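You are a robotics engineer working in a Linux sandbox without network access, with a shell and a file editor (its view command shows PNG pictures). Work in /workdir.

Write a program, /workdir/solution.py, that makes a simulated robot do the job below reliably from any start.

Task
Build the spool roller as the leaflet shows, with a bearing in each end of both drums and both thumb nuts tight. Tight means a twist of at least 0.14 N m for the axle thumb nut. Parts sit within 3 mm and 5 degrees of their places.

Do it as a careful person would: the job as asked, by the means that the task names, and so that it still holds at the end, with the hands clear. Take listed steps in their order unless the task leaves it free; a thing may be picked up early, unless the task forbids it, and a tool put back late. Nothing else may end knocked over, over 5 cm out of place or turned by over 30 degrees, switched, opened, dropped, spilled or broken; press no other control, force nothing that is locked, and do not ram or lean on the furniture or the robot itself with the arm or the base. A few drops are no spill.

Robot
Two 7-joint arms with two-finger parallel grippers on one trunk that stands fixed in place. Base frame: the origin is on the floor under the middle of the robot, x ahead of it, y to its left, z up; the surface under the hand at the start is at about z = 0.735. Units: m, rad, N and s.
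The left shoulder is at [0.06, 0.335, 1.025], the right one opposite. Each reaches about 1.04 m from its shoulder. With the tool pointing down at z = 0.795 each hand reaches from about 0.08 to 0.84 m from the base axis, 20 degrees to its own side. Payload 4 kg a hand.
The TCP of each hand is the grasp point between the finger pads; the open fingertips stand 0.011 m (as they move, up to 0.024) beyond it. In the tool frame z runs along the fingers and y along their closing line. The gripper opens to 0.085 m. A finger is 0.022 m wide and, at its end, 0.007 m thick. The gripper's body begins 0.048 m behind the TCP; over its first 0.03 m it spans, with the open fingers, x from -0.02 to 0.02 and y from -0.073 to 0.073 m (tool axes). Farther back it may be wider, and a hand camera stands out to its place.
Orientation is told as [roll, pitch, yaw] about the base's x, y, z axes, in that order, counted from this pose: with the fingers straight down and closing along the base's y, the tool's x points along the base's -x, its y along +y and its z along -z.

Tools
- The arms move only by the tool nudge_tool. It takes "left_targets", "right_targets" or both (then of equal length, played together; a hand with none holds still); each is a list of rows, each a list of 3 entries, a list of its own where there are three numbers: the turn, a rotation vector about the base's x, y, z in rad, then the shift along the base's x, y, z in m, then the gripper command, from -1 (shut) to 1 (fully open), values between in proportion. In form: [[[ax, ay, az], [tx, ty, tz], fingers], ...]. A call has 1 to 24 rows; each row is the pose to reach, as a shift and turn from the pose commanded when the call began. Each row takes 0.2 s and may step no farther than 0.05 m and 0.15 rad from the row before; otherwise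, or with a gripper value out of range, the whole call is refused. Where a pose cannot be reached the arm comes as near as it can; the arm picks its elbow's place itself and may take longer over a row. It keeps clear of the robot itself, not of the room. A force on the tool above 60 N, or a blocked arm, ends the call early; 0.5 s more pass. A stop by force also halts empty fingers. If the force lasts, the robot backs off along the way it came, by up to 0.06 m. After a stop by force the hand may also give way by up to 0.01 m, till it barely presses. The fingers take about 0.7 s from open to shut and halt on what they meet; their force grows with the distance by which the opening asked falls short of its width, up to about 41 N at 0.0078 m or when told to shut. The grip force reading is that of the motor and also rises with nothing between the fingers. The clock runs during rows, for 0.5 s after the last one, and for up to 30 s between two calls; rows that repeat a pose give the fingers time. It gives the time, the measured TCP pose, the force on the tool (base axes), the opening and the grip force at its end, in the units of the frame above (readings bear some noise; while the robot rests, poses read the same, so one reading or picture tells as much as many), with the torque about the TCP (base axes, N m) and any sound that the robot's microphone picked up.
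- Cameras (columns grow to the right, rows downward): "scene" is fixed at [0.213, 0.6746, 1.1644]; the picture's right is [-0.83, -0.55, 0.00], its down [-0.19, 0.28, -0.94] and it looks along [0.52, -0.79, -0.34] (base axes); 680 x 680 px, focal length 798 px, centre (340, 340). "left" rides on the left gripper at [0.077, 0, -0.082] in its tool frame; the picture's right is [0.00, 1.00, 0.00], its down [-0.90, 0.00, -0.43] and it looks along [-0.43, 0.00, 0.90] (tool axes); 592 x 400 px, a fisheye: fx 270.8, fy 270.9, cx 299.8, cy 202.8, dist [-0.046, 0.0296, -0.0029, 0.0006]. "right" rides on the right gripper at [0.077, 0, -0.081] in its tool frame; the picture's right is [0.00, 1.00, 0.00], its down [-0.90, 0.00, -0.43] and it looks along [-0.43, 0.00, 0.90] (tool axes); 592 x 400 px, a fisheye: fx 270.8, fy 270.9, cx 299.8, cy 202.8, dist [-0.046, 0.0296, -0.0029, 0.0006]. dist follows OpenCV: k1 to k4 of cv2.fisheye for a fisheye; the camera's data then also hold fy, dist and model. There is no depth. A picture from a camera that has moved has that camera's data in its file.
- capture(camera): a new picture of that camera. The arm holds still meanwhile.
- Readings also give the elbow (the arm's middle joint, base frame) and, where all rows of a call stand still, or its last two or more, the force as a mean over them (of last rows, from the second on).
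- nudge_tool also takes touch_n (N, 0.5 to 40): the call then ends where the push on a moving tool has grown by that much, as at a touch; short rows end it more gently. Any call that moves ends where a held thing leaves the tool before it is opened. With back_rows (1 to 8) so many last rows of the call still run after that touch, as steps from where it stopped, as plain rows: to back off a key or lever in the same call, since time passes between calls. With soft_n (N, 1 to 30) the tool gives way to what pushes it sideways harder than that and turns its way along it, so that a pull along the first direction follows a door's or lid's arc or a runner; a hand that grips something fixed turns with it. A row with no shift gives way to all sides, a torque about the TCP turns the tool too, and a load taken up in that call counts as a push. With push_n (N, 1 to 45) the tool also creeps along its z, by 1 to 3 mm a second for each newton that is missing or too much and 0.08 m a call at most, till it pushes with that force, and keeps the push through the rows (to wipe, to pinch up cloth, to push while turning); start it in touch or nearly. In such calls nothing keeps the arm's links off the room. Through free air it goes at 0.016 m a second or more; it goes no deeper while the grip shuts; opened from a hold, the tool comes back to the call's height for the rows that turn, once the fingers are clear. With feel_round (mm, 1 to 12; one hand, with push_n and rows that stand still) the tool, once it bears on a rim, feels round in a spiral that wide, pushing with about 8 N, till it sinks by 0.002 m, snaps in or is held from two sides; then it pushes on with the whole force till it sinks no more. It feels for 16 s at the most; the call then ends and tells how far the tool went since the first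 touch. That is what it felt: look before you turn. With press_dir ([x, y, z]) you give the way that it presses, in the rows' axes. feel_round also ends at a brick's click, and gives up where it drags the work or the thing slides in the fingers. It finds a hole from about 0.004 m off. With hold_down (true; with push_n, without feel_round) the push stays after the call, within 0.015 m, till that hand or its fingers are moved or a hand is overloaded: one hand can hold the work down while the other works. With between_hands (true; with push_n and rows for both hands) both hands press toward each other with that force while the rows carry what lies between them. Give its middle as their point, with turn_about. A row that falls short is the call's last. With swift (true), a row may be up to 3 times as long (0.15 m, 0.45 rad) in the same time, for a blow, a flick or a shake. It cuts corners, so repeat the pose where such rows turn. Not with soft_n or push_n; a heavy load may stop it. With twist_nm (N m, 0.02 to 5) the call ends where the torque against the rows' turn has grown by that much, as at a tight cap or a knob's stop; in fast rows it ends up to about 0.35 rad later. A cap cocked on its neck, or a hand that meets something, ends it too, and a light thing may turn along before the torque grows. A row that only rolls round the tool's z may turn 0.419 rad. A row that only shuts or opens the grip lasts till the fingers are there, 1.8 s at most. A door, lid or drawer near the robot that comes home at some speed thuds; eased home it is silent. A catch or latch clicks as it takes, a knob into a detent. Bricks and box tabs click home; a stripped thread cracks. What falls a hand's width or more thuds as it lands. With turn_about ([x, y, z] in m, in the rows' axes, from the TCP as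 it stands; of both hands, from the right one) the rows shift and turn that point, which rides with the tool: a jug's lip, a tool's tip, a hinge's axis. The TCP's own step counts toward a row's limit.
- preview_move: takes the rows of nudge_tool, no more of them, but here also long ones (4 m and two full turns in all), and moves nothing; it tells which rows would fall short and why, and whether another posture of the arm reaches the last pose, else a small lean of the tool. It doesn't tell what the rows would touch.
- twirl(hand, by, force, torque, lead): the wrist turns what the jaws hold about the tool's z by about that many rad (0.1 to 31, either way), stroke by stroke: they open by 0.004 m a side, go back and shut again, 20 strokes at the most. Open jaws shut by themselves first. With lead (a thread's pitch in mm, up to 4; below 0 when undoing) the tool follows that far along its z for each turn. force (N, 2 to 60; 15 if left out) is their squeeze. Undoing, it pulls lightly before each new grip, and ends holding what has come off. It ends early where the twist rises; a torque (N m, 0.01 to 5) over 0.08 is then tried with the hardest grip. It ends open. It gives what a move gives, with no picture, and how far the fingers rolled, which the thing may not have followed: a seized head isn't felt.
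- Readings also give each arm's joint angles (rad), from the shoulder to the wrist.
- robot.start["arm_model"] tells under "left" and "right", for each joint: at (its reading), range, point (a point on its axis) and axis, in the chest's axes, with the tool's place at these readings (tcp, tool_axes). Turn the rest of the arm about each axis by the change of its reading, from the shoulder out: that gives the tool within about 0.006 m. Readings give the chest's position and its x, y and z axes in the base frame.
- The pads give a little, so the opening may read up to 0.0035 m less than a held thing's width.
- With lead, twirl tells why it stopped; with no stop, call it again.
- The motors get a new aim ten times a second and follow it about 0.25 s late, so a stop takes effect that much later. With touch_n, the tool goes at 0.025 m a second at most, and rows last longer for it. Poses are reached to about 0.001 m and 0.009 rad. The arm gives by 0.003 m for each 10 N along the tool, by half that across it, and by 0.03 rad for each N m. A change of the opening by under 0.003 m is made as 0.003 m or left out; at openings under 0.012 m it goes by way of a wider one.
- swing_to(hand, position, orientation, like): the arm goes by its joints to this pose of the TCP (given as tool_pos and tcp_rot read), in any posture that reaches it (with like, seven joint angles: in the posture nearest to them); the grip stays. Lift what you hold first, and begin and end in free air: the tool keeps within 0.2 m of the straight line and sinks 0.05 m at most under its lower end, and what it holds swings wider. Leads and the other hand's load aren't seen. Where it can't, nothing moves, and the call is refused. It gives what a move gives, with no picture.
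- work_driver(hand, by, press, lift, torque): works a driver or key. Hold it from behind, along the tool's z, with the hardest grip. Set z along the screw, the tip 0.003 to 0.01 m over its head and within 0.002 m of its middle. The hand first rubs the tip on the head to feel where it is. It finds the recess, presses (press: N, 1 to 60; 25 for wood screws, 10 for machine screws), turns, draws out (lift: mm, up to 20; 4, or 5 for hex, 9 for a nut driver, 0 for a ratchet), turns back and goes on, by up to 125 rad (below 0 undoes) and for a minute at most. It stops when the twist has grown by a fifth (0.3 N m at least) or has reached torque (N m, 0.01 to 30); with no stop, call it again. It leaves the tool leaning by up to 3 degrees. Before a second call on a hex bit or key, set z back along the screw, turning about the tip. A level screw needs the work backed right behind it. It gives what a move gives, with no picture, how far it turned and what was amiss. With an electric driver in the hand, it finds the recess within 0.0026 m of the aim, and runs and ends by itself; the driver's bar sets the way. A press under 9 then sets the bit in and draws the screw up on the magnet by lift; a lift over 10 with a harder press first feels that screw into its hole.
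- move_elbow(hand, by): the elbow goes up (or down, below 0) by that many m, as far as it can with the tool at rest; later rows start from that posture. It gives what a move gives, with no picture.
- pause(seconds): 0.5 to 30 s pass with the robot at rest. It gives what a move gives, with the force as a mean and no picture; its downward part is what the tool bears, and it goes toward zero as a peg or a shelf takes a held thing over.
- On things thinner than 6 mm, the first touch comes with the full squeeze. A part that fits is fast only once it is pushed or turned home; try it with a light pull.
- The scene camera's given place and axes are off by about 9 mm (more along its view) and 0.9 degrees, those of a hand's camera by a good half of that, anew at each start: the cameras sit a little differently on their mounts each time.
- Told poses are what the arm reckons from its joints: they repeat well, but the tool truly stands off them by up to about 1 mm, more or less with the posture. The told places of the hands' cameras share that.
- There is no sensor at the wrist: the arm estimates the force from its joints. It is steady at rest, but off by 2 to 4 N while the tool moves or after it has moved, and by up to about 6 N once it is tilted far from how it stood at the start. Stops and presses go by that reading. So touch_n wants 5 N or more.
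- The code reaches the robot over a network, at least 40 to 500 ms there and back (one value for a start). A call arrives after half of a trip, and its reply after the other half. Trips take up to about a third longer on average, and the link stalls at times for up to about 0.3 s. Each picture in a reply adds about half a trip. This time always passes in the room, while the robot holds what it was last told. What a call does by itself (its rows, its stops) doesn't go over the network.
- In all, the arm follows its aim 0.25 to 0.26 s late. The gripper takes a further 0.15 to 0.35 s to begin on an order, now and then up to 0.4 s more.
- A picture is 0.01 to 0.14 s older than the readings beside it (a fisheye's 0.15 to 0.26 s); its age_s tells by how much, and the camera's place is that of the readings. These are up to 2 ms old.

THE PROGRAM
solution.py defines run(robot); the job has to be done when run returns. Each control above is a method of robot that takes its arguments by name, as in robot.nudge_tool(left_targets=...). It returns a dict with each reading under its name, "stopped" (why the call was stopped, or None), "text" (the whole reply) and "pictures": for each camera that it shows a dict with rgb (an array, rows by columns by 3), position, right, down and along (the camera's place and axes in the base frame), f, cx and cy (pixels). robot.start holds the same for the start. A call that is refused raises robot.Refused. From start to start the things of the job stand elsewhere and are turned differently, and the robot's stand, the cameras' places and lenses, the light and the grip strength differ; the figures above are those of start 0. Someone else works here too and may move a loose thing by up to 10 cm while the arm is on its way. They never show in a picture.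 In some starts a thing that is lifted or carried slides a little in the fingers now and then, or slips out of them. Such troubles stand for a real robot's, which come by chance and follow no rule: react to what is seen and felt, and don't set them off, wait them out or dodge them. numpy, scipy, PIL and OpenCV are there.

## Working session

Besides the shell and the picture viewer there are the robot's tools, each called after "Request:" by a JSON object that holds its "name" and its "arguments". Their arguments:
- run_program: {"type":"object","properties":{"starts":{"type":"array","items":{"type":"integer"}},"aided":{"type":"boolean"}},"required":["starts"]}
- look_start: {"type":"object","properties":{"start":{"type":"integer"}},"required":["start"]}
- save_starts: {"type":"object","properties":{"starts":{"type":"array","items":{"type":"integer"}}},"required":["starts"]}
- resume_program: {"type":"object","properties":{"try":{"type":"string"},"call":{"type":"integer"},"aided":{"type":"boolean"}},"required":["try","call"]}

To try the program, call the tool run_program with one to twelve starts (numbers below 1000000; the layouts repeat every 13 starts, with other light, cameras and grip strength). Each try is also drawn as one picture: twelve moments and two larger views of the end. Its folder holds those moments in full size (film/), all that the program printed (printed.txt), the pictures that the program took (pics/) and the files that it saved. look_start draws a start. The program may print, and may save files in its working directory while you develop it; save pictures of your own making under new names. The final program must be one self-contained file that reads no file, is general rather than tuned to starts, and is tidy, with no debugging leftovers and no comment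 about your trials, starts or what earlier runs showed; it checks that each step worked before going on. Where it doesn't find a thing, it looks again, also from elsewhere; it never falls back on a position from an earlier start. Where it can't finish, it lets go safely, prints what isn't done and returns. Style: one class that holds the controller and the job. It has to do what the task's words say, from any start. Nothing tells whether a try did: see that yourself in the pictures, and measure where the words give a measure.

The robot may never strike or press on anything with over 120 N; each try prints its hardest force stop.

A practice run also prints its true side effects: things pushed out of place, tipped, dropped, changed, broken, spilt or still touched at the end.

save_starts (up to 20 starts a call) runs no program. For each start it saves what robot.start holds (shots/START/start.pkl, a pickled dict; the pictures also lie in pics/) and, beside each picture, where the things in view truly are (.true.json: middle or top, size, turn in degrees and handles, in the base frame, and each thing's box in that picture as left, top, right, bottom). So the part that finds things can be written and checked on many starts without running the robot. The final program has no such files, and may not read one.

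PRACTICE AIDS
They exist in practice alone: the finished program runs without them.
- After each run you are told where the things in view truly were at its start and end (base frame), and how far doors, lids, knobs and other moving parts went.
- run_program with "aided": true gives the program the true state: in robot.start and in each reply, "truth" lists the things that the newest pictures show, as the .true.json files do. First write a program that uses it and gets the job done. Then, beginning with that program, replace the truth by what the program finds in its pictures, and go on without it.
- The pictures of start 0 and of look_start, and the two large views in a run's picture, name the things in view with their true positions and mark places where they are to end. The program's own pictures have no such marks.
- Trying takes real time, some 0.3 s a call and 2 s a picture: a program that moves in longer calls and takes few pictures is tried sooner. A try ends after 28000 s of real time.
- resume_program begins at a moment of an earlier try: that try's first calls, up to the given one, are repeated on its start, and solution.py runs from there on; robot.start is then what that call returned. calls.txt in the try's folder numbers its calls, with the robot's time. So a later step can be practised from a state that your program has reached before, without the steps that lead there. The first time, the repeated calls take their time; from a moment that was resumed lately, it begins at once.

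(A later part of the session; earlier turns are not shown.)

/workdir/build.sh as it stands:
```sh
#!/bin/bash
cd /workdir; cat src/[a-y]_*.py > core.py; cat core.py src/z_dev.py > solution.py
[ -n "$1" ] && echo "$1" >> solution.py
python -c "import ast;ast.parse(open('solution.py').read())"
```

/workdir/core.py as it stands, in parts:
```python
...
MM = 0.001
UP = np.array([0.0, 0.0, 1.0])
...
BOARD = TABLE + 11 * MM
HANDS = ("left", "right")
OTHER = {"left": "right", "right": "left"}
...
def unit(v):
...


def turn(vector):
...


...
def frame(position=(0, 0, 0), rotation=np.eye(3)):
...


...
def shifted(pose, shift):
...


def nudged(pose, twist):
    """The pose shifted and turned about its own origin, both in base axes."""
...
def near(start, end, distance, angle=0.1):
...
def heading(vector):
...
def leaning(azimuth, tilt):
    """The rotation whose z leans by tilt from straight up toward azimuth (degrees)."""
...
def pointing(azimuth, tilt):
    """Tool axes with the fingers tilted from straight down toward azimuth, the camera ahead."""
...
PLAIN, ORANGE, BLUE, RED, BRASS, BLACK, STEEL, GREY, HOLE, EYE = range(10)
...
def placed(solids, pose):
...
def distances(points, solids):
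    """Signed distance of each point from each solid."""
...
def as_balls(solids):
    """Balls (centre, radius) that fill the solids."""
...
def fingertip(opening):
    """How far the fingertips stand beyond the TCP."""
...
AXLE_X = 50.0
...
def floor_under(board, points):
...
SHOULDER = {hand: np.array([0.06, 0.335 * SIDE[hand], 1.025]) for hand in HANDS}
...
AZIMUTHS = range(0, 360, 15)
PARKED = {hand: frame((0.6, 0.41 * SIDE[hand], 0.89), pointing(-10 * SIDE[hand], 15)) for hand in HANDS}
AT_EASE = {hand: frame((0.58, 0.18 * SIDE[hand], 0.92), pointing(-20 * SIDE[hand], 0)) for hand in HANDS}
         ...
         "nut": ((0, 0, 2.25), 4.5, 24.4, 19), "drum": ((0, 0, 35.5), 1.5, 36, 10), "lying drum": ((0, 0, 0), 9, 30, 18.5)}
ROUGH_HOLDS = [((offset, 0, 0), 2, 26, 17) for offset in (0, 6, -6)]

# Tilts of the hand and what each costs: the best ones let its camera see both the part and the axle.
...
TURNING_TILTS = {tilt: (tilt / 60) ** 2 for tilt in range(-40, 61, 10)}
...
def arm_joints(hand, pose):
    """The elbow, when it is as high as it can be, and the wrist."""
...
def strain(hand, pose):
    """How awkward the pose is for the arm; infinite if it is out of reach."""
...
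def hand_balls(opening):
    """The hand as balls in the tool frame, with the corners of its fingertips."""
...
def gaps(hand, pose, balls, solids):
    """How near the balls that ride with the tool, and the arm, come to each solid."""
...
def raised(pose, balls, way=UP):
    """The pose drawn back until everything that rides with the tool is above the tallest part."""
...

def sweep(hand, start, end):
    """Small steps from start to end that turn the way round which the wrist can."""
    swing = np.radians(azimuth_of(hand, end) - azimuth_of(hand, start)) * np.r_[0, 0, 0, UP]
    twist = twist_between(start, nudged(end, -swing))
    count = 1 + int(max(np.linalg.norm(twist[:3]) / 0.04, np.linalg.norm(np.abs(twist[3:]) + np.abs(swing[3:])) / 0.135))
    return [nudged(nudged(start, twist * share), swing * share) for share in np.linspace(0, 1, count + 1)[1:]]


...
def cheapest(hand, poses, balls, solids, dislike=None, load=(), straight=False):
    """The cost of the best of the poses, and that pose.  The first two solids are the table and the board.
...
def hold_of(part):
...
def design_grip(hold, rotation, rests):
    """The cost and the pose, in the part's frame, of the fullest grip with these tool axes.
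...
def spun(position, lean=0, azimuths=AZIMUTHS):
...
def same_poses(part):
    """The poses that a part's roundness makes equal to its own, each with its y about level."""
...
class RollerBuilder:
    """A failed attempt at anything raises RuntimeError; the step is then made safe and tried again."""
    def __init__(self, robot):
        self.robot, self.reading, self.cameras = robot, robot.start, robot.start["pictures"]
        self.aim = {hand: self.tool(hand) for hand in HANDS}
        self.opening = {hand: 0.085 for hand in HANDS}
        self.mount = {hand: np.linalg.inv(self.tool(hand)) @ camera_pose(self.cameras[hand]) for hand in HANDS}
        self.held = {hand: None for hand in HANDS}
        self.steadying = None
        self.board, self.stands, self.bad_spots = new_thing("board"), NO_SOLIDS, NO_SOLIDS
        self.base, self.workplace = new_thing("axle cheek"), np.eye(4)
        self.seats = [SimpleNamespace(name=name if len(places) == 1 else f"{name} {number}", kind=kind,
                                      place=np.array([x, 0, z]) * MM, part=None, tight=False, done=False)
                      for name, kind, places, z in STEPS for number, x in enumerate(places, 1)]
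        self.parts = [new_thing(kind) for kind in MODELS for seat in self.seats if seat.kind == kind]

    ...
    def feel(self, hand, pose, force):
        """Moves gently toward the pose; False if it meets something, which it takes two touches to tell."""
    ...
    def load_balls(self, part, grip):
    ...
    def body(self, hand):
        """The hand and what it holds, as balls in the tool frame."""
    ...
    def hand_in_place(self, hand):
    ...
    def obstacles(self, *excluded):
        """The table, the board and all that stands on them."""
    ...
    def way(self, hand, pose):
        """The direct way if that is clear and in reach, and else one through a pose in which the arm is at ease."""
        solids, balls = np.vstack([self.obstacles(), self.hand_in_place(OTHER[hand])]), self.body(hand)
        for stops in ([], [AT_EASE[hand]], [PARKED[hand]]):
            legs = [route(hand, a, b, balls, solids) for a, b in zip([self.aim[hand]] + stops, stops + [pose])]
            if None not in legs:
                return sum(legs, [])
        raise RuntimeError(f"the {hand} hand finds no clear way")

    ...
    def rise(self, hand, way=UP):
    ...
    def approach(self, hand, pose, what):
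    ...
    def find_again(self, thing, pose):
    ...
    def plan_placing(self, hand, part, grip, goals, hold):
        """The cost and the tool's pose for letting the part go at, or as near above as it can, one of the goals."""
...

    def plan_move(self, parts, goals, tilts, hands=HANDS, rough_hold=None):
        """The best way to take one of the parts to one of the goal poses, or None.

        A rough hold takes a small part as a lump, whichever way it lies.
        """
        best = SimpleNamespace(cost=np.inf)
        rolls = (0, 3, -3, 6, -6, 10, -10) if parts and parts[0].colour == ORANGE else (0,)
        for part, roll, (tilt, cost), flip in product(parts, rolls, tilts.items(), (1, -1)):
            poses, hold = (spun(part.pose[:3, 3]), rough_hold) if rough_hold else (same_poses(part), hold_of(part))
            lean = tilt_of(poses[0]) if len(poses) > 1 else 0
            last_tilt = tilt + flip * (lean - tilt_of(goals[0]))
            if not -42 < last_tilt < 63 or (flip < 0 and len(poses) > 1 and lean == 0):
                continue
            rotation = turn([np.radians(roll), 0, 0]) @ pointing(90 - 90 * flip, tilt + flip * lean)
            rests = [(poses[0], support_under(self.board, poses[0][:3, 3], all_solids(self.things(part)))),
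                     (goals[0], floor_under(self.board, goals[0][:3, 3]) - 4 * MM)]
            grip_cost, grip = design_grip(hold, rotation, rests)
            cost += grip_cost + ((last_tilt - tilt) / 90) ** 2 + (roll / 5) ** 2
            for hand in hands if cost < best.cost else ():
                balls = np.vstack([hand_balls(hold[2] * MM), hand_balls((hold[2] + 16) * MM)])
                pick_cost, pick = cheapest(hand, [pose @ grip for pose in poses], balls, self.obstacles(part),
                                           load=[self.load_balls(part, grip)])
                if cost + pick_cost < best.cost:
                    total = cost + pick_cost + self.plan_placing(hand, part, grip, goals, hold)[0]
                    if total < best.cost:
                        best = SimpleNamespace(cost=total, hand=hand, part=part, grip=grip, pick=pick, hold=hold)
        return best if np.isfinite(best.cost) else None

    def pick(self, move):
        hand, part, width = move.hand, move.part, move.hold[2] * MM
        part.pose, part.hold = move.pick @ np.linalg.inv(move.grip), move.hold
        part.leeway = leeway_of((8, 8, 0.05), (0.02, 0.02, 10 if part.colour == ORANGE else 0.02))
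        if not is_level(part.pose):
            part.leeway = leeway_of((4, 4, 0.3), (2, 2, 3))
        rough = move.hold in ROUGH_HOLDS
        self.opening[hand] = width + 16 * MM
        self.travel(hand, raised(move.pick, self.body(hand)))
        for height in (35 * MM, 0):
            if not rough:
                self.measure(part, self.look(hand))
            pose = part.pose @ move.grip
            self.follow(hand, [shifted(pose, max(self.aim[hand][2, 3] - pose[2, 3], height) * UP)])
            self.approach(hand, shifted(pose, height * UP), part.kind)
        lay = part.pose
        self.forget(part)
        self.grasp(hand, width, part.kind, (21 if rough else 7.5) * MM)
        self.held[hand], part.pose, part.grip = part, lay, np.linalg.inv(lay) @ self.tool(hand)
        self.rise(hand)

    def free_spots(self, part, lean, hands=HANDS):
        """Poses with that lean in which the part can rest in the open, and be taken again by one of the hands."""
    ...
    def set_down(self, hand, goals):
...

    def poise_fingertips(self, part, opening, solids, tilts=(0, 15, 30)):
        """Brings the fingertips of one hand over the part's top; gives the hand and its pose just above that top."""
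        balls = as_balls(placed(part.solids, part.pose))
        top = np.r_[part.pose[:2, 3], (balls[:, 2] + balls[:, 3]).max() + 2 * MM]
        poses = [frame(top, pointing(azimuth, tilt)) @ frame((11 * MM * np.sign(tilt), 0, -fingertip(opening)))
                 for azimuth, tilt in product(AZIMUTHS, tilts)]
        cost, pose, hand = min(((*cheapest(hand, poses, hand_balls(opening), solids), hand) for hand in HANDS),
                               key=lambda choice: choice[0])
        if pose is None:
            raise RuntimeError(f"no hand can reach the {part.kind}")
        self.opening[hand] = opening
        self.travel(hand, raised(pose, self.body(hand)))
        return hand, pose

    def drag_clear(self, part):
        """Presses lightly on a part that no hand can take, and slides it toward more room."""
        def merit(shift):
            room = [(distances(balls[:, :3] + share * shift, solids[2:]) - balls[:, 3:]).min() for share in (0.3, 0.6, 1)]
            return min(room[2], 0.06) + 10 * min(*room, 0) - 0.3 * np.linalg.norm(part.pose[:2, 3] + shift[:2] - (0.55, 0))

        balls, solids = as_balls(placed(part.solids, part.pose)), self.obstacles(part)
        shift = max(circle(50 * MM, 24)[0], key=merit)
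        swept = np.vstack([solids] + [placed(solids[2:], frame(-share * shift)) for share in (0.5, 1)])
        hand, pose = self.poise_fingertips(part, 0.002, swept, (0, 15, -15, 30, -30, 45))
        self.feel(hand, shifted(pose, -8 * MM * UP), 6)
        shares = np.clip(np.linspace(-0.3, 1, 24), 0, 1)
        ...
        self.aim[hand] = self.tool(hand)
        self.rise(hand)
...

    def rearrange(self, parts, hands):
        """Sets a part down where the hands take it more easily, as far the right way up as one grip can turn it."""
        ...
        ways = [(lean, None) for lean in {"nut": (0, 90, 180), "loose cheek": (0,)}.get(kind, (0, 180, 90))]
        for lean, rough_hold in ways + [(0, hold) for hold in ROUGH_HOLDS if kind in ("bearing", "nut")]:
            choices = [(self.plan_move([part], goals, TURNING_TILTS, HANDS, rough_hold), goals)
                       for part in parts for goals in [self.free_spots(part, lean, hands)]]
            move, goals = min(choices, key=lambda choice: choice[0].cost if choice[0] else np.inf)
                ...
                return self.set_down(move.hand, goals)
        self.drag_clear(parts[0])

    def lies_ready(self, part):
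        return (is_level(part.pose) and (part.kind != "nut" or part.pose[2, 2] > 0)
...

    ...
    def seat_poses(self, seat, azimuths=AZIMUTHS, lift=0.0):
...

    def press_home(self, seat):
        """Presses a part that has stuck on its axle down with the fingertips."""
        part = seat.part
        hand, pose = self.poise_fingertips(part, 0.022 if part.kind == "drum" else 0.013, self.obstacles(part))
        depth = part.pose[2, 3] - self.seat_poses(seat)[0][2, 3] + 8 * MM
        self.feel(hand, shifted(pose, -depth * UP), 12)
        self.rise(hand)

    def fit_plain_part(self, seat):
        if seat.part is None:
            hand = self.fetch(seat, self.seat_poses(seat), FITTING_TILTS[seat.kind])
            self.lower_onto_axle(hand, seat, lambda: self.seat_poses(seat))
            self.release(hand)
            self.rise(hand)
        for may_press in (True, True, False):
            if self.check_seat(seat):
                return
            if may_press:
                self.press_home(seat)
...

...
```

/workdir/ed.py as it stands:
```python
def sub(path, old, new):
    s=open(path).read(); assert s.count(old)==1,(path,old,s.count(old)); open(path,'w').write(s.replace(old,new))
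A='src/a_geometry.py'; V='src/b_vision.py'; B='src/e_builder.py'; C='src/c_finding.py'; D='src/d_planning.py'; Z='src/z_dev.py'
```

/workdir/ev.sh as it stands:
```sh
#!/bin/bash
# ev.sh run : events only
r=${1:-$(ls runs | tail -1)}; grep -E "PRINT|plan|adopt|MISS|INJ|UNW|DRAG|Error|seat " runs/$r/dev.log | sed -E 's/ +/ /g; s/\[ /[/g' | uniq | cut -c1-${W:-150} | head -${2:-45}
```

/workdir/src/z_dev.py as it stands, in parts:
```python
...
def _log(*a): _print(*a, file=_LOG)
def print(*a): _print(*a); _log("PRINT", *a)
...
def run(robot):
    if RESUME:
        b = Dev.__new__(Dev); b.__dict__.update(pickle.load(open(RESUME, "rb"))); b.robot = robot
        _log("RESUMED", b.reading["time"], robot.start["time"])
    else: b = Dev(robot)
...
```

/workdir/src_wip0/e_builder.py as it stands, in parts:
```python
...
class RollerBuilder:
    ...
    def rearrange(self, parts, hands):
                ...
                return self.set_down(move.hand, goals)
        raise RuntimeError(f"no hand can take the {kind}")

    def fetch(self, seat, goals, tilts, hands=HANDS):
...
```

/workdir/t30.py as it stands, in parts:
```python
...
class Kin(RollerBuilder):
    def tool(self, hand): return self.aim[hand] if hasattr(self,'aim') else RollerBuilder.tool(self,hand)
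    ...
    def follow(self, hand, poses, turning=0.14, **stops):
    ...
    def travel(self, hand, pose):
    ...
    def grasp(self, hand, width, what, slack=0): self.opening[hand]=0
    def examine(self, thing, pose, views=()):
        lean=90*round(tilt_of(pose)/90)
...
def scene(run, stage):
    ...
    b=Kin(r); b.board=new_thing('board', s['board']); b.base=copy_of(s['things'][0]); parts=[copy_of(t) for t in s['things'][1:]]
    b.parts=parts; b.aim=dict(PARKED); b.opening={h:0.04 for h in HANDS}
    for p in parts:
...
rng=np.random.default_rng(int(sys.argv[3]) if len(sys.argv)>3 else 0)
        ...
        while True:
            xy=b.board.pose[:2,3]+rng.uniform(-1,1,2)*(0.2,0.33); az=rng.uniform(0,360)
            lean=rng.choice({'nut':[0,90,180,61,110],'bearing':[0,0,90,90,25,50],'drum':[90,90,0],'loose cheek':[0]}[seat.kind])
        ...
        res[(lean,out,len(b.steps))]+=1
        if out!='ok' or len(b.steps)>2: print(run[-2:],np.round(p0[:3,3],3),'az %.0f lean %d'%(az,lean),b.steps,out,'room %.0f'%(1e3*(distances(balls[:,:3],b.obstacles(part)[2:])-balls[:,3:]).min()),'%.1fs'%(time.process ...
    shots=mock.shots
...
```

```bash
cd /workdir && ./ev.sh "" 120 | grep -vE "adopt (nut|axle)|UNW"; cat > dr.sh <<'E'
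#!/bin/bash
r=${1:-$(ls runs | tail -1)}; grep "DRAG" -A6 runs/$r/dev.log | sed -E 's/ elbow \[.*//; s/stopped in row ([0-9]+) \([a-z]+ hand\): the force on the tool changed.*/TOUCH/; s/ +/ /g; s/\[ /[/g' | cut -c1-190
E
chmod +x dr.sh; ./dr.sh
```

```text
 plan 0.3s to lean 0 loose cheek left cost 3.80 [0.788 0.0328 0.7737] az -90 tilt 45 point [-1.5 0. 20. ]
 INJECTED DROP at [0.6465 0.0265 0.8857] az -89 tilt 45 share 1.00
PRINT loose cheek: the loose cheek slipped out of the left hand
 seat None loose cheek match 0.04 at [0.6699 0.0204 0.8534] lean 0.0 yaw -89.9 moved [-0. 0. 20.9] [-0. 0. -0.] TRUE err [53.9 8.4 104.4] tilt 180 yaw
PRINT loose cheek: the loose cheek isn't on its axle
 adopt loose cheek match 0.83 at [0.6085 0.0113 0.7495] lean 0.0 yaw 93.6 TRUE err [0.5 -0.4 0.5] tilt 180 yaw -86.0
 plan 0.5s to lean 0 loose cheek left cost 4.82 [0.6103 0.0115 0.7715] az -86 tilt -0 point [0. 0. 22.]
 INJECTED DROP at [0.6727 0.0513 0.8867] az 90 tilt 0 share 1.00
PRINT loose cheek: the loose cheek slipped out of the left hand
 adopt loose cheek match 0.86 at [0.7124 0.047 0.7495] lean 0.0 yaw 74.6 TRUE err [1.2 -1. 0.5] tilt 0 yaw 75.0
 plan 0.2s to lean 0 None
 plan 0.6s to lean 0 None
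 DRAG loose cheek [0.7124 0.047 0.7495]
PRINT loose cheek: the loose cheek isn't where it was left
 adopt loose cheek match 0.84 at [0.712 0.0467 0.7495] lean 0.0 yaw 74.6 TRUE err [0.9 -1.3 0.5] tilt 0 yaw 75.0
 plan 0.2s to lean 0 None
 plan 0.7s to lean 0 None
 DRAG loose cheek [0.712 0.0467 0.7495]
PRINT loose cheek: the loose cheek isn't where it was left
 adopt loose cheek match 0.84 at [0.7122 0.0476 0.7495] lean 0.0 yaw 74.6 TRUE err [0.1 -0.5 0.5] tilt 0 yaw 75.0
 plan 0.3s to lean 0 None
 plan 0.8s to lean 0 None
 DRAG loose cheek [0.7122 0.0476 0.7495]
PRINT loose cheek: the loose cheek isn't where it was left
 adopt loose cheek match 0.81 at [0.7127 0.0474 0.7495] lean 0.0 yaw 74.6 TRUE err [0.6 -1.7 0.5] tilt 0 yaw 75.0
 plan 0.1s to lean 0 None
 plan 0.4s to lean 0 None
 DRAG loose cheek [0.7127 0.0474 0.7495]
PRINT loose cheek: the loose cheek isn't where it was left
 adopt loose cheek match 0.82 at [0.7129 0.0477 0.7495] lean 0.0 yaw 74.6 TRUE err [0.8 -1.4 0.5] tilt 0 yaw 75.0
 plan 0.2s to lean 0 None
 plan 0.6s to lean 0 None
 DRAG loose cheek [0.7129 0.0477 0.7495]
 adopt loose cheek match 0.86 at [0.7212 0.0654 0.7495] lean 0.0 yaw 75.5 TRUE err [1.1 -0.6 0.5] tilt 0 yaw 76.0
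 plan 0.2s to lean 0 None
 plan 0.6s to lean 0 loose cheek left cost 6.99 [0.7254 0.0743 0.7727] az 76 tilt -40 point [7.5 0. 24. ]
PRINT loose cheek: the left hand finds no clear way
 adopt loose cheek match 0.83 at [0.7214 0.0649 0.7495] lean 0.0 yaw 75.6 TRUE err [1.2 -1.1 0.5] tilt 0 yaw 76.0
 plan 0.3s to lean 0 None
 plan 0.7s to lean 0 loose cheek left cost 7.19 [0.7256 0.0738 0.7727] az 76 tilt -40 point [7.5 0. 24. ]
PRINT loose cheek: the left hand finds no clear way
 plan 0.3s to lean 0 None
 plan 0.7s to lean 0 loose cheek left cost 7.19 [0.7256 0.0738 0.7727] az 76 tilt -40 point [7.5 0. 24. ]
PRINT loose cheek: the left hand finds no clear way
 plan 0.3s to lean 0 None
 plan 0.7s to lean 0 loose cheek left cost 7.19 [0.7256 0.0738 0.7727] az 76 tilt -40 point [7.5 0. 24. ]
PRINT loose cheek: the left hand finds no clear way
 adopt loose cheek match 0.82 at [0.7216 0.0653 0.7495] lean 0.0 yaw 75.6 TRUE err [1.5 -0.7 0.5] tilt 0 yaw 76.0
 plan 0.2s to lean 0 None
 plan 0.6s to lean 0 loose cheek left cost 6.91 [0.7258 0.0742 0.7727] az 76 tilt -40 point [7.5 0. 24. ]
PRINT loose cheek: the left hand finds no clear way
 plan 0.2s to lean 0 None
 plan 0.5s to lean 0 loose cheek left cost 6.91 [0.7258 0.0742 0.7727] az 76 tilt -40 point [7.5 0. 24. ]
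PRINT loose cheek: the left hand finds no clear way
 plan 0.3s to lean 0 None
 plan 0.9s to lean 0 loose cheek left cost 6.91 [0.7258 0.0742 0.7727] az 76 tilt -40 point [7.5 0. 24. ]
PRINT loose cheek: the left hand finds no clear way
PRINT gave up on the loose cheek
PRINT Not done: loose cheek, thumb nut 1, thumb nut 2
 DRAG loose cheek [0.7124 0.047 0.7495]
 527.5 go l [0.7166 0.046 0.885 ] az -15 tilt 15 err [-0. 0.1 -1. ] 0.003 w 2.0 f 0 F [0.3, 1.5, 0.1] Tz -0.06 
 532.8 drag_clea l [0.7162 0.0454 0.7793] az -15 tilt 15 err [-0.4 -0.5 5.6] 0.003 w 2.0 f 0 F [-1.9, 0.9, 1.0] Tz 0.01 TOUCH
 534.0 drag_clea l [0.7167 0.0458 0.7793] az -15 tilt 15 err [0.1 -0.1 5.6] 0.003 w 2.0 f 0 F [-0.2, 1.1, 0.9] Tz -0.08 TOUCH
 540.2 drag_clea l [0.7355 0.089 0.779 ] az -15 tilt 16 err [-0.3 -3. -0.3] 0.013 w 0.0 f 0 F [-0.2, -2.0, 7.7] Tz -0.02 
 541.2 rise l [0.7351 0.0919 0.7849] az -15 tilt 15 err [-0.4 2.9 -101.2] 0.010 w 1.7 f 0 F [-2.1, -0.3, 0.0] Tz -0.12 stopped in row 1 (left hand): the held thing left the tool; the command
 546.0 rise l [0.7356 0.0895 0.8863] az -15 tilt 15 err [0.1 0.5 0.2] 0.004 w 2.0 f 0 F [-0.7, -0.2, 1.6] Tz -0.06 
--
 DRAG loose cheek [0.712 0.0467 0.7495]
 575.1 go r [0.5999 -0.4089 0.8902] az 10 tilt 15 err [-0.1 1.1 0.2] 0.007 w 47.6 f 0 F [-0.9, -0.8, 1.0] Tz 0.07 
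 577.8 go l [0.7165 0.0462 0.8855] az -15 tilt 15 err [0.2 0.6 -0.5] 0.010 w 2.0 f 0 F [0.5, 0.1, 0.4] Tz -0.12 
 583.1 drag_clea l [0.7161 0.0456 0.7791] az -15 tilt 15 err [-0.2 0. 5.4] 0.005 w 2.0 f 0 F [-1.6, -1.0, 0.8] Tz 0.19 TOUCH
 584.2 drag_clea l [0.7165 0.0458 0.7791] az -15 tilt 15 err [0.2 0.2 5.4] 0.005 w 2.0 f 0 F [0.1, -0.4, 2.1] Tz 0.14 TOUCH
 590.8 drag_clea l [0.7366 0.0884 0.7792] az -15 tilt 16 err [1. -3.6 0.1] 0.015 w 0.0 f 0 F [-3.0, 0.1, 9.6] Tz -0.04 
 595.8 rise l [0.7354 0.0922 0.879 ] az -15 tilt 15 err [-1.2 3.8 -7.2] 0.011 w 2.0 f 0 F [-1.5, 0.3, 1.7] Tz -0.02 
--
 DRAG loose cheek [0.7122 0.0476 0.7495]
 682.5 go l [0.7169 0.0479 0.8858] az -15 tilt 15 err [0.4 1.4 -0.2] 0.009 w 2.0 f 0 F [-0.8, -0.2, 2.2] Tz 0.05 
 687.9 drag_clea l [0.716 0.0456 0.7792] az -15 tilt 15 err [-0.5 -0.9 5.5] 0.002 w 0.8 f 0 F [-0.4, 1.6, 3.1] Tz 0.07 TOUCH
 689.0 drag_clea l [0.7164 0.0459 0.7792] az -15 tilt 15 err [-0.1 -0.6 5.5] 0.004 w 2.8 f 0 F [-0.8, 1.4, 1.0] Tz -0.06 TOUCH
 695.3 drag_clea l [0.7368 0.0915 0.7794] az -15 tilt 16 err [1.3 -0.6 0.2] 0.010 w 7.6 f 0 F [-0.8, 1.0, 8.5] Tz -0.21 
 700.3 rise l [0.7346 0.0922 0.8787] az -15 tilt 15 err [-2.2 0.7 -7.4] 0.007 w 2.8 f 0 F [-1.3, 1.6, 1.2] Tz -0.13 
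 702.8 go l [0.5979 0.4095 0.8827] az -10 tilt 15 err [-2.1 -0.5 -7.3] 0.005 w 40.0 f 0 F [-0.2, -0.8, 1.8] Tz 0.00 
--
 DRAG loose cheek [0.7127 0.0474 0.7495]
 728.1 go r [0.6 -0.4099 0.89 ] az 10 tilt 15 err [0. 0.1 0. ] 0.006 w 47.6 f 0 F [-0.5, 0.3, -0.2] Tz -0.11 
 731.5 go l [0.7168 0.047 0.8872] az -15 tilt 15 err [-0.2 0.7 1.2] 0.010 w 2.0 f 0 F [0.7, 0.6, -0.4] Tz -0.05 
 736.9 drag_clea l [0.7172 0.0464 0.7792] az -15 tilt 15 err [0.2 0.1 5.5] 0.002 w 1.7 f 0 F [0.4, 1.5, 1.8] Tz -0.14 TOUCH
 738.1 drag_clea l [0.7175 0.046 0.7791] az -15 tilt 15 err [0.5 -0.3 5.4] 0.006 w 0.0 f 0 F [0.8, 1.6, 1.9] Tz -0.11 TOUCH
 744.3 drag_clea l [0.7369 0.0887 0.7791] az -15 tilt 15 err [0.3 -3.5 0. ] 0.006 w 0.0 f 14 F [-2.9, -1.3, 7.7] Tz 0.00 
 750.0 rise l [0.7367 0.0914 0.8785] az -15 tilt 15 err [-0.2 2.7 -7.5] 0.008 w 2.0 f 0 F [-0.5, 0.9, 2.0] Tz -0.02 
--
 DRAG loose cheek [0.7129 0.0477 0.7495]
 780.1 go r [0.5996 -0.4104 0.8905] az 10 tilt 15 err [-0.4 -0.4 0.5] 0.005 w 47.6 f 0 F [0.1, -0.2, 0.0] Tz -0.14 
 783.0 go l [0.7171 0.0457 0.8854] az -15 tilt 15 err [-0.1 -0.8 -0.6] 0.005 w 2.0 f 0 F [-1.6, 0.2, 0.4] Tz -0.06 
 788.4 drag_clea l [0.7177 0.0473 0.7793] az -15 tilt 15 err [0.5 0.8 5.6] 0.009 w 1.7 f 0 F [-0.8, 0.0, 2.1] Tz -0.03 TOUCH
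 789.7 drag_clea l [0.7177 0.0472 0.7791] az -15 tilt 15 err [0.5 0.7 5.4] 0.003 w 0.0 f 9 F [-1.5, 0.1, 0.2] Tz -0.01 TOUCH
 795.7 drag_clea l [0.7389 0.0922 0.7791] az -15 tilt 16 err [2.1 -1.2 0. ] 0.011 w 0.0 f 14 F [0.5, -1.4, 7.8] Tz -0.02 
 796.8 rise l [0.737 0.0937 0.7859] az -15 tilt 15 err [-1.9 1.5 -100.2] 0.005 w 0.8 f 0 F [-1.3, -0.4, 2.4] Tz 0.05 stopped in row 1 (left hand): the held thing left the tool; the commanded
```

```bash
cd /workdir && python - <<'E'
from ed import *
s=open(B).read()
a=s.index('    def poise_fingertips('); b=s.index('    def rearrange(')
s=s[:a]+s[b:]
a=s.index('    def press_home(self, seat):'); b=s.index('    def fit_plain_part')
s=s[:a]+'''    def press_home(self, seat):
        """Presses a part that has stuck on its axle down with the fingertips."""
        part, solids = seat.part, self.obstacles(seat.part)
        opening = 0.022 if part.kind == "drum" else 0.013
        top = part.pose[:3, 3] + (part.height / 2 + 2 * MM) * UP
        poses = [frame(top, pointing(azimuth, tilt)) @ frame((11 * MM * (tilt > 0), 0, -fingertip(opening)))
                 for azimuth, tilt in product(AZIMUTHS, (0, 15, 30))]
        choices = [(*cheapest(hand, poses, hand_balls(opening), solids), hand) for hand in HANDS]
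        cost, pose, hand = min(choices, key=lambda choice: choice[0])
        if pose is None:
            raise RuntimeError(f"no hand can press the {part.kind} home")
        self.opening[hand] = opening
        self.travel(hand, raised(pose, self.body(hand)))
        depth = part.pose[2, 3] - self.seat_poses(seat)[0][2, 3] + 8 * MM
        self.feel(hand, shifted(pose, -depth * UP), 12)
        self.rise(hand)

'''+s[b:]
open(B,'w').write(s)
sub(B,'''        self.drag_clear(parts[0])
''','''        raise RuntimeError(f"no hand can take the {kind}")
''')
sub(B,'''        for lean, rough_hold in ways + [(0, hold) for hold in ROUGH_HOLDS if kind in ("bearing", "nut")]:
            choices = [(self.plan_move([part], goals, TURNING_TILTS, HANDS, rough_hold), goals)
''','''        for lean, hold in ways + [(0, hold) for hold in SPARE_HOLDS[kind]]:
            choices = [(self.plan_move([part], goals, TURNING_TILTS, HANDS, hold), goals)
''')
sub(B,'''    def plan_move(self, parts, goals, tilts, hands=HANDS, rough_hold=None):
        """The best way to take one of the parts to one of the goal poses, or None.

        A rough hold takes a small part as a lump, whichever way it lies.
        """
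''','''    def plan_move(self, parts, goals, tilts, hands=HANDS, spare_hold=None):
        """The best way to take one of the parts to one of the goal poses, or None."""
        def failures(pose):
            return 3 * sum(near(pose, failed, 15 * MM, 0.3) for failed in self.failed_picks)

''')
sub(B,'''            poses, hold = (spun(part.pose[:3, 3]), rough_hold) if rough_hold else (same_poses(part), hold_of(part))
''','''            hold = spare_hold or hold_of(part)
            poses = spun(part.pose[:3, 3]) if hold in ROUGH_HOLDS else same_poses(part)
''')
sub(B,'''                                           load=[self.load_balls(part, grip)])
                if cost + pick_cost''','''                                           failures, [self.load_balls(part, grip)])
                if cost + pick_cost''')
sub(B,'''        self.opening[hand] = width + 16 * MM
        self.travel(hand, raised(move.pick, self.body(hand)))
''','''        self.opening[hand] = width + 16 * MM
        self.failed_picks.append(move.pick)
        self.travel(hand, raised(move.pick, self.body(hand)))
''')
sub(B,'''np.linalg.inv(lay) @ self.tool(hand)
''','''np.linalg.inv(lay) @ self.tool(hand)
        self.failed_picks.clear()
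''')
sub(B,'''        self.steadying = None
        self.board,''','''        self.steadying, self.failed_picks = None, []
        self.board,''')
sub(D,'''ROUGH_HOLDS = [((offset, 0, 0), 2, 26, 17) for offset in (0, 6, -6)]
''','''
# For parts that lie awkwardly: a rough hold takes a small part as a lump, whichever way it lies.
ROUGH_HOLDS = [((x, 0, 0), 2, 26, 17) for x in (0, 6, -6)]
SPARE_HOLDS = {"bearing": ROUGH_HOLDS, "nut": ROUGH_HOLDS, "drum": [],
               "loose cheek": [((x, -1.85, 0), 3.2, 22.3, 19) for x in (12, -12)]
               + [((x, -4, 0), 3.2, 38, 19) for x in (AXLE_X, -AXLE_X)]}
''')
sub(B,'''        """The direct way if that is clear and in reach, and else one through a pose in which the arm is at ease."""
        solids, balls = np.vstack([self.obstacles(), self.hand_in_place(OTHER[hand])]), self.body(hand)
        for stops in ([], [AT_EASE[hand]], [PARKED[hand]]):
''','''        """The direct way if that is clear and in reach, and else one through poses in which the arm is at ease."""
        solids, balls = np.vstack([self.obstacles(), self.hand_in_place(OTHER[hand])]), self.body(hand)
        nearer = [drawn_in(hand, raised(end, balls)) for end in (self.aim[hand], pose)]
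        for stops in ([], [AT_EASE[hand]], [PARKED[hand]], nearer, [nearer[0], AT_EASE[hand], nearer[1]]):
''')
sub(D,'''def sweep(hand, start, end):
''','''def drawn_in(hand, pose):
    """The pose, a little higher and so near the shoulder that the hand can turn without stretching the arm."""
    away = (arm_joints(hand, pose)[1] - SHOULDER[hand]) * (1, 1, 0)
    return shifted(pose, 0.03 * UP - unit(away) * max(np.linalg.norm(away) - 0.58, 0))


def sweep(hand, start, end):
''')
sub(Z,'''    def drag_clear(self, part):
        _log("    DRAG", part.kind, np.round(part.pose[:3, 3], 4)); RollerBuilder.drag_clear(self, part)
''','')
sub(Z,'''b.robot = robot
''','''b.robot = robot; b.failed_picks = []
''')
E
./build.sh; python - <<'E'
s=open('/workdir/t30.py').read()
s=s.replace("xy=b.board.pose[:2,3]+rng.uniform(-1,1,2)*(0.2,0.33)","xy=b.base.pose[:2,3]+rng.uniform(-1,1,2)*((0.07,0.11) if len(sys.argv)>4 else (0.2,0.33))")
s=s.replace("b.parts=parts; b.aim","b.parts=parts; b.failed_picks=[]; b.aim")
open('/workdir/t30.py','w').write(s)
E
(timeout 560 python t30.py "loose cheek" 25 1 near > /tmp/a.txt 2>&1 &  timeout 560 python t30.py "thumb nut 2" 12 1 near > /tmp/b.txt 2>&1; wait); cat /tmp/a.txt /tmp/b.txt
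```

```text
18 [0.729 0.047 0.75 ] az 42 lean 0 [] no hand can take the loose cheek room -0 3.6s
17 [ 0.774 -0.077  0.75 ] az 98 lean 0 [] no hand can take the loose cheek room -0 3.1s
17 [0.788 0.009 0.75 ] az 80 lean 0 [] no hand can take the loose cheek room 10 3.4s
17 [0.738 0.024 0.75 ] az 1 lean 0 [] no hand can take the loose cheek room 2 4.4s
17 [ 0.785 -0.087  0.75 ] az 95 lean 0 [] no hand can take the loose cheek room 14 3.4s
17 [0.791 0.019 0.75 ] az 257 lean 0 [] no hand can take the loose cheek room 4 4.1s
17 [ 0.779 -0.023  0.75 ] az 72 lean 0 [] no hand can take the loose cheek room 7 3.5s
24 [ 0.583 -0.034  0.75 ] az 271 lean 0 [] no hand can take the loose cheek room -1 8.1s
(np.int64(0), 'no hand can take the loose cheek', 0) 8
(np.int64(0), 'ok', 0) 29
(np.int64(0), 'ok', 1) 38
18 [0.701 0.029 0.76 ] az 100 lean 110 [] no hand can take the nut room 12 8.5s
17 [ 0.781 -0.04   0.753] az 292 lean 180 [] no hand can take the nut room 18 7.7s
(np.int64(0), 'ok', 0) 2
(np.int64(0), 'ok', 1) 2
(np.int64(61), 'ok', 1) 8
(np.int64(61), 'ok', 2) 1
(np.int64(90), 'ok', 1) 6
(np.int64(90), 'ok', 2) 1
(np.int64(110), 'no hand can take the nut', 0) 1
(np.int64(110), 'ok', 1) 2
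(np.int64(110), 'ok', 2) 5
(np.int64(180), 'no hand can take the nut', 0) 1
(np.int64(180), 'ok', 2) 7
```

```bash
cd /workdir && sed -n '/^"""kin/,/^rng=/p' t30.py | head -n -1 > kin.py && cat > t35.py <<'E'
from kin import *
b,seat=scene('018_start17','loose cheek'); b.steps=[]
print(b.board.pose[:3,3],heading(b.board.pose[:3,0]),b.base.pose[:3,3],heading(b.base.pose[:3,0]))
part=[p for p in b.parts if p.kind==seat.kind][0]; print(part.pose[:3,3])
part.pose=frame((0.785,-0.087,0.7495),leaning(95,0))
hold=hold_of(part); goals=b.seat_poses(seat); solids=b.obstacles(part)
for roll in (0,3,-3,6,-6):
  for tilt in (0,15,30,45):
    for flip in (1,-1):
        rotation = turn([np.radians(roll), 0, 0]) @ pointing(90 - 90 * flip, tilt)
        c,grip=design_grip(hold,rotation,[(part.pose,BOARD)])
        for hand in HANDS:
            pose=part.pose@grip; balls = np.vstack([hand_balls(hold[2] * MM), hand_balls((hold[2] + 16) * MM)])
            s=strain(hand,pose)
            if np.isfinite(s):
                g=gaps(hand,pose,balls,solids); print(roll,tilt,flip,hand,'grip %.1f strain %.1f raised %.1f gap %.1f (%d)'%(c,s,strain(hand,raised(pose,balls)),g.min()*1e3,g.argmin()), 'place %.1f'%b.plan_placing(hand,part,grip,goals,hold)[0])
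E
python t35.py
```

```text
[ 0.6951 -0.071   0.7458] 90.09706953124406 [ 0.73   -0.0694  0.7495] 90.13016694540018
[ 0.6098 -0.0694  0.7585]
-6 15 1 right grip inf strain 2.4 raised inf gap -15.2 (24) place 0.8
-6 30 1 right grip inf strain 2.3 raised inf gap -22.5 (24) place 1.0
-6 45 1 right grip inf strain 2.7 raised 2.9 gap -13.0 (24) place 1.1
-6 45 -1 left grip inf strain 1.8 raised 2.0 gap -15.5 (29) place 0.9
```

```bash
cd /workdir && grep -H "MISSED" runs/*/dev.log | sed -E 's/runs\///; s/\/dev.log: +MISSED//; s/ +/ /g; s/\[ /[/g; s/lean.*TRUE/TRUE/' | cut -c1-140; echo; grep -l "no longer where" runs/*/printed.txt | wc -l; ls runs | wc -l
```

```text
014_start13 axle cheek match 0.42 at [0.6701 0.0209 0.7495] TRUE err [0.1 -0.1 0. ] tilt 0 yaw -91.0
014_start23 axle cheek match 0.44 at [0.6686 0.0192 0.7495] TRUE err [-1.4 -0.9 0. ] tilt 0 yaw -90.0
014_start23 axle cheek match 0.35 at [0.6711 0.0203 0.7495] TRUE err [1.1 0.3 -0. ] tilt 0 yaw -90.0
014_start23 axle cheek match 0.37 at [0.6709 0.0203 0.7495] TRUE err [0.9 0.3 -0. ] tilt 0 yaw -90.0
014_start23 axle cheek match 0.38 at [0.6707 0.0202 0.7495] TRUE err [0.7 0.3 -0. ] tilt 0 yaw -90.0
014_start23 axle cheek match 0.35 at [0.671 0.02 0.7495] TRUE err [1. 0.1 -0. ] tilt 0 yaw -90.0
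014_start23 axle cheek match 0.39 at [0.6706 0.0203 0.7495] TRUE err [0.6 0.4 -0. ] tilt 0 yaw -90.0
014_start24 axle cheek match 0.26 at [0.6197 -0.0299 0.7495] TRUE err [-0.3 0.1 -0. ] tilt 0 yaw -90.0
014_start24 axle cheek match 0.40 at [0.6205 -0.0301 0.7495] TRUE err [0.5 -0.1 -0. ] tilt 0 yaw -90.0
014_start24 axle cheek match 0.43 at [0.6206 -0.0301 0.7495] TRUE err [0.6 -0.1 -0. ] tilt 0 yaw -90.0
014_start24 axle cheek match 0.42 at [0.6204 -0.0301 0.7495] TRUE err [0.4 -0.1 -0. ] tilt 0 yaw -90.0
014_start24 axle cheek match 0.25 at [0.6204 -0.03 0.7495] TRUE err [0.4 -0. -0. ] tilt 0 yaw -90.0
014_start24 axle cheek match 0.27 at [0.6203 -0.0301 0.7495] TRUE err [0.3 -0.2 -0. ] tilt 0 yaw -90.0
014_start4 axle cheek match 0.23 at [0.732 -0.0675 0.7495] TRUE err [2. 1.5 0. ] tilt 0 yaw 90.0
014_start4 axle cheek match 0.39 at [0.7307 -0.0686 0.7495] TRUE err [0.7 0.4 0. ] tilt 0 yaw 90.0
014_start4 axle cheek match 0.36 at [0.7308 -0.0685 0.7495] TRUE err [0.8 0.5 -0. ] tilt 0 yaw 90.0
014_start4 axle cheek match 0.41 at [0.7308 -0.0686 0.7495] TRUE err [0.8 0.4 0. ] tilt 0 yaw 90.0
014_start4 axle cheek match 0.29 at [0.7305 -0.0685 0.7495] TRUE err [0.5 0.5 -0. ] tilt 0 yaw 90.0
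014_start4 axle cheek match 0.25 at [0.731 -0.0686 0.7495] TRUE err [1. 0.4 0. ] tilt 0 yaw 90.0
018_start17 bearing match 0.00 at [0.6406 0.14 0.7569] TRUE err [0.6 -0. -0.1] tilt 90 yaw 30.0
018_start17 bearing match 0.00 at [0.6404 0.1402 0.757 ] TRUE err [0.4 0.2 0. ] tilt 90 yaw 30.0
018_start17 nut match 0.00 at [0.6603 -0.1984 0.753 ] TRUE err [53.3 6.6 0. ] tilt 0 yaw -101.0
019_start18 bearing match 0.12 at [0.6345 -0.1137 0.7565] TRUE err [-8.5 2.3 0.5] tilt 47 yaw -99.0
019_start18 bearing match 0.21 at [0.6491 -0.1182 0.7565] TRUE err [6.1 -2.2 0.5] tilt 47 yaw -99.0
020_start17 nut match 0.17 at [0.8252 -0.062 0.7598] TRUE err [97.2 58. -84.2] tilt 0 yaw 48.0
021_start47 axle cheek match 0.09 at [0.6698 0.019 0.7495] TRUE err [-5.2 -13.7 -2. ] tilt 1 yaw -88.0
021_start48 nut match 0.00 at [0.5179 0.0013 0.7471] TRUE err [-12.1 57.3 0.1] tilt 90 yaw 8.0
025_start40 loose cheek match 0.01 at [0.7202 0.0013 0.7495] TRUE err [-37.8 86.9 0.5] tilt 180 yaw -83.0
025_start40 loose cheek match 0.37 at [0.6205 0.017 0.7585] TRUE err [0.5 -0.2 9.5] tilt 0 yaw 89.0

6
50
```

```bash
cd /workdir && python - <<'E'
from ed import *
s=open(D).read()
s+='''

def fingertips_at(point, opening, azimuths=AZIMUTHS):
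    """Poses of the tool with the lowest edge of its fingertips at the point."""
    return [frame(point, pointing(azimuth, tilt)) @ frame((11 * MM * (tilt > 0), 0, -fingertip(opening)))
            for azimuth, tilt in product(azimuths, (0, 15, 30))]


def pushes(part):
    """Ways to push a part along: where the fingertips begin, their shift, and where the part should end."""
    balls, long = as_balls(placed(part.solids, part.pose)), part.colour == ORANGE
    for lever, angle in product((0, AXLE_X, -AXLE_X) if long else (0,), range(0, 360, 90 if long else 45)):
        arm, way = lever * MM * part.pose[:3, 0], leaning(heading(part.pose[:3, 0]) + angle, 0)[:, 0]
        offsets = balls[:, :3] - part.pose[:3, 3] - arm
        lane = np.abs(np.cross(offsets, way)[:, 2]) < 12 * MM + balls[:, 3]
        start = part.pose[:3, 3] + arm - way * ((balls[:, 3] - offsets @ way)[lane].max() + 16 * MM)
        swing = np.cross(unit(arm), unit(2 * arm + 50 * MM * way))[2] * UP
        yield start, 60 * MM * way, nudged(part.pose, np.r_[arm + 50 * MM * way - turn(swing) @ arm, swing])
'''
open(D,'w').write(s)
s=open(B).read()
a=s.index('    def rearrange('); b=s.index('    def lies_ready')
s=s[:a]+'''    def plan_rearranging(self, parts, hands):
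        """A move to where the hands take a part more easily, as far the right way up as one grip can turn it."""
        kind = parts[0].kind
        ways = [(lean, None) for lean in {"nut": (0, 90, 180), "loose cheek": (0,)}.get(kind, (0, 180, 90))]
        for lean, hold in ways + [(0, hold) for hold in SPARE_HOLDS[kind]]:
            moves = [self.plan_move([part], self.free_spots(part, lean, hands), TURNING_TILTS, HANDS, hold) for part in parts]
            if any(moves):
                return min(filter(None, moves), key=lambda move: move.cost)
        return None

    def shove(self, part, hands):
        """Pushes a part that no hand can take along with the fingertips, if it can to where one can."""
        lay, others, choices = part.pose, self.obstacles(part)[1:], []
        for (start, shift, after), hand in product(pushes(part), HANDS):
            start[2] = floor_under(self.board, start) + 2 * MM
            solids = np.vstack([self.obstacles()] + [placed(others, frame(-share * shift)) for share in (0.33, 0.67, 1)])
            cost, pose = cheapest(hand, fingertips_at(start, 0.008, heading(shift) + np.array([90, 180, 270])),
                                  hand_balls(0.008), solids, lambda pose: strain(hand, shifted(pose, shift)) + self.failures(pose))
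            balls = as_balls(placed(part.solids, after))
            room = (distances(balls[:, :3], others[1:]) - balls[:, 3:]).min()
            if pose is not None:
                cost += 100 * np.hypot(*(after[:2, 3] - (0.55, 0))) - 100 * min(room, 0.04, 10 * room)
                choices.append(SimpleNamespace(cost=cost, hand=hand, pose=pose, shift=shift, after=after))
        if not choices:
            raise RuntimeError(f"no hand can reach the {part.kind}")
        choices.sort(key=lambda push: push.cost)
        for push in choices[:8] + choices[:1]:
            part.pose = push.after
            if self.plan_rearranging([part], hands):
                break
        part.pose, hand, self.opening[push.hand] = lay, push.hand, 0.008
        self.failed.append(push.pose)
        self.travel(hand, raised(push.pose, self.body(hand)))
        self.approach(hand, push.pose, part.kind)
        self.feel(hand, shifted(push.pose, push.shift), 8)
        self.follow(hand, [shifted(self.aim[hand], -0.2 * push.shift)])
        self.rise(hand)
        self.find_again(part, push.after)

    def rearrange(self, parts, hands):
        move = self.plan_rearranging(parts, hands)
        if move:
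            self.pick(move)
            self.set_down(move.hand, move.goals)
        else:
            self.shove(parts[0], hands)

'''+s[b:]
open(B,'w').write(s)
sub(B,'''        def failures(pose):
            return 3 * sum(near(pose, failed, 15 * MM, 0.3) for failed in self.failed_picks)

''','')
sub(B,'''    def plan_move(self''','''    def failures(self, pose):
        """What it costs to try a pose again that has not led to a grip."""
        return 4 * sum(near(pose, failed, 15 * MM, 0.3) for failed in self.failed)

    def plan_move(self''')
sub(B,'failures, [self.load','self.failures, [self.load')
sub(B,'pick=pick, hold=hold)','pick=pick, hold=hold, goals=goals)')
sub(B,'''        poses = [frame(top, pointing(azimuth, tilt)) @ frame((11 * MM * (tilt > 0), 0, -fingertip(opening)))
                 for azimuth, tilt in product(AZIMUTHS, (0, 15, 30))]
        choices = [(*cheapest(hand, poses, hand_balls(opening), solids), hand) for hand in HANDS]
''','''        choices = [(*cheapest(hand, fingertips_at(top, opening), hand_balls(opening), solids), hand) for hand in HANDS]
''')
sub(Z,'''    def press_home(self, seat):''','''    def shove(self, part, hands):
        _log("    DRAG", part.kind, np.round(part.pose[:3, 3], 4)); RollerBuilder.shove(self, part, hands)
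    def press_home(self, seat):''')
E
sed -i 's/failed_picks/failed/g' src/*.py t30.py kin.py; ./build.sh
python - <<'E'
s=open('/workdir/t30.py').read()
s=s.replace("    def examine(","    def shove(self, part, hands):\n        self.steps.append('shove'); RollerBuilder.shove(self, part, hands)\n    def examine(")
s=s.replace("if out!='ok' or len(b.steps)>2:","if out!='ok' or len(b.steps)>2 or 'shove' in b.steps:")
s=s.replace("xy=b.base.pose[:2,3]+rng.uniform(-1,1,2)*((0.07,0.11) if len(sys.argv)>4 else (0.2,0.33)); az=rng.uniform(0,360)","xy=b.base.pose[:2,3]+rng.uniform(-1,1,2)*((0.07,0.11) if len(sys.argv)>4 else (0.2,0.33)); az=rng.uniform(0,360)\n            if 'far' in sys.argv: xy=np.array([0.81,b.base.pose[1,3]])+rng.uniform(-1,1,2)*(0.05,0.06); az=rng.normal(-90,12)")
open('/workdir/t30.py','w').write(s)
E
(timeout 570 python -u t30.py "loose cheek" 25 1 near > /tmp/a.txt 2>&1 &  timeout 570 python -u t30.py "loose cheek" 6 1 far > /tmp/b.txt 2>&1; wait); cat /tmp/a.txt /tmp/b.txt
```

```text
18 [0.729 0.047 0.75 ] az 42 lean 0 ['shove', '0(0mm)', 'shove', '0(0mm)', '0(-1mm)'] ok room -0 36.2s
17 [ 0.774 -0.077  0.75 ] az 98 lean 0 ['shove', '0(0mm)', '0(-1mm)'] ok room -0 9.9s
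17 [0.788 0.009 0.75 ] az 80 lean 0 ['shove', '0(0mm)'] ok room 10 4.4s
17 [0.738 0.024 0.75 ] az 1 lean 0 ['shove', '0(0mm)', '0(-1mm)'] ok room 2 8.2s
17 [ 0.785 -0.087  0.75 ] az 95 lean 0 ['shove', '0(0mm)', '0(-1mm)'] ok room 14 8.9s
17 [0.791 0.019 0.75 ] az 257 lean 0 ['shove'] no hand can reach the loose cheek room 4 3.4s
17 [ 0.779 -0.023  0.75 ] az 72 lean 0 ['shove'] no hand can reach the loose cheek room 7 3.6s
24 [ 0.583 -0.034  0.75 ] az 271 lean 0 ['shove', '0(0mm)', '0(-1mm)'] ok room -1 18.2s
(np.int64(0), 'no hand can reach the loose cheek', 1) 2
(np.int64(0), 'ok', 0) 29
(np.int64(0), 'ok', 1) 38
(np.int64(0), 'ok', 2) 1
(np.int64(0), 'ok', 3) 4
(np.int64(0), 'ok', 5) 1
18 [0.848 0.016 0.75 ] az -94 lean 0 ['shove', '0(0mm)', 'shove'] no hand can reach the loose cheek room -1 14.8s
18 [ 0.844 -0.006  0.75 ] az -96 lean 0 ['shove', '0(0mm)', 'shove'] no hand can reach the loose cheek room 2 15.8s
17 [ 0.826 -0.075  0.75 ] az -82 lean 0 ['shove'] no hand can reach the loose cheek room 42 3.5s
17 [ 0.791 -0.06   0.75 ] az -84 lean 0 ['shove', '0(0mm)', '0(-1mm)'] ok room 9 6.6s
24 [0.799 0.027 0.75 ] az -90 lean 0 ['shove'] no hand can reach the loose cheek room -1 3.7s
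24 [ 0.794 -0.075  0.75 ] az -91 lean 0 ['shove', '0(0mm)', 'shove', '0(0mm)', 'shove', '0(0mm)', 'shove', '0(0mm)', 'shove', '0(0mm)', 'shove', '0(0mm)'] no grip brings a loose cheek to its place room 4 168.6s
(np.int64(0), 'no grip brings a loose cheek to its place', 12) 1
(np.int64(0), 'no hand can reach the loose cheek', 1) 2
(np.int64(0), 'no hand can reach the loose cheek', 3) 2
(np.int64(0), 'ok', 0) 2
(np.int64(0), 'ok', 1) 10
(np.int64(0), 'ok', 3) 1
```

```bash
cd /workdir && python - <<'E'
from ed import *
sub(D,'for azimuth, tilt in product(azimuths, (0, 15, 30))]','for azimuth, tilt in product(azimuths, (0, 15, 30, 40))]')
sub(D,'''    for lever, angle in product((0, AXLE_X, -AXLE_X) if long else (0,), range(0, 360, 90 if long else 45)):
''','''    levers = (0, AXLE_X, -AXLE_X) if long else (0,)
    for lever, angle, length in product(levers, range(0, 360, 90 if long else 45), (25 * MM, 50 * MM)):
''')
sub(D,'''        swing = np.cross(unit(arm), unit(2 * arm + 50 * MM * way))[2] * UP
        yield start, 60 * MM * way, nudged(part.pose, np.r_[arm + 50 * MM * way - turn(swing) @ arm, swing])
''','''        swing = np.cross(unit(arm), unit(2 * arm + length * way))[2] * UP
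        yield start, (length + 10 * MM) * way, nudged(part.pose, np.r_[arm + length * way - turn(swing) @ arm, swing])
''')
sub(B,'heading(shift) + np.array([90, 180, 270])','heading(shift) + np.arange(90, 271, 15)')
s=open('/workdir/t30.py').read()
s=s.replace("self.steps.append('shove'); RollerBuilder.shove(self, part, hands)","self.steps.append('S'); RollerBuilder.shove(self, part, hands); self.steps[-2:]=['shove','(%.0f %.0f %.0f)'%(*part.pose[:2,3]*1e3,heading(part.pose[:3,0]))]")
open('/workdir/t30.py','w').write(s)
E
./build.sh; (timeout 570 python -u t30.py "loose cheek" 6 2 far > /tmp/a.txt 2>&1 &  timeout 570 python -u t30.py "loose cheek" 6 1 far > /tmp/b.txt 2>&1; wait); cat /tmp/a.txt /tmp/b.txt
```

```text
18 [0.823 0.076 0.75 ] az -97 lean 0 ['shove', '(774 82 -97)'] ok room 0 9.4s
18 [0.845 0.037 0.75 ] az -87 lean 0 ['shove', '(846 12 -87)', 'shove', '(848 -13 -87)', 'shove', '(849 -38 -87)', 'shove', '(851 -63 -87)', 'shove', '(852 -88 -87)', 'shove', '(854 -113 -87)'] no grip brings a loose cheek to its place room 2 178.2s
18 [0.837 0.009 0.75 ] az -99 lean 0 ['shove', '(829 -41 -99)', '0(-1mm)'] ok room 5 19.7s
18 [ 0.827 -0.016  0.75 ] az -88 lean 0 ['shove', '(825 34 -88)', 'shove', '(824 59 -88)', 'shove', '(825 34 -88)', 'shove', '(824 59 -88)', 'shove', '(825 34 -88)', 'shove', '(824 59 -88)'] no grip brings a loose cheek to its place room -1 183.5s
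18 [0.848 0.016 0.75 ] az -94 lean 0 ['shove', '(849 41 -94)', 'shove', '(851 66 -94)', 'shove', '(853 91 -94)', 'shove', '(854 116 -94)', 'shove', '(856 141 -94)', 'shove', '(858 166 -94)'] no grip brings a loose cheek to its place room -1 179.5s
18 [ 0.844 -0.006  0.75 ] az -96 lean 0 ['shove', '(846 18 -96)', 'shove', '(848 43 -96)', 'shove', '(851 68 -96)', 'shove', '(853 93 -96)', 'shove', '(856 118 -96)', 'shove', '(858 143 -96)'] no grip brings a loose cheek to its place room 2 208.5s
17 [ 0.826 -0.075  0.75 ] az -82 lean 0 ['shove', '(823 -50 -82)', '0(-1mm)'] ok room 42 14.4s
17 [ 0.791 -0.06   0.75 ] az -84 lean 0 ['shove', '(789 -35 -84)', '0(-1mm)'] ok room 9 16.0s
```

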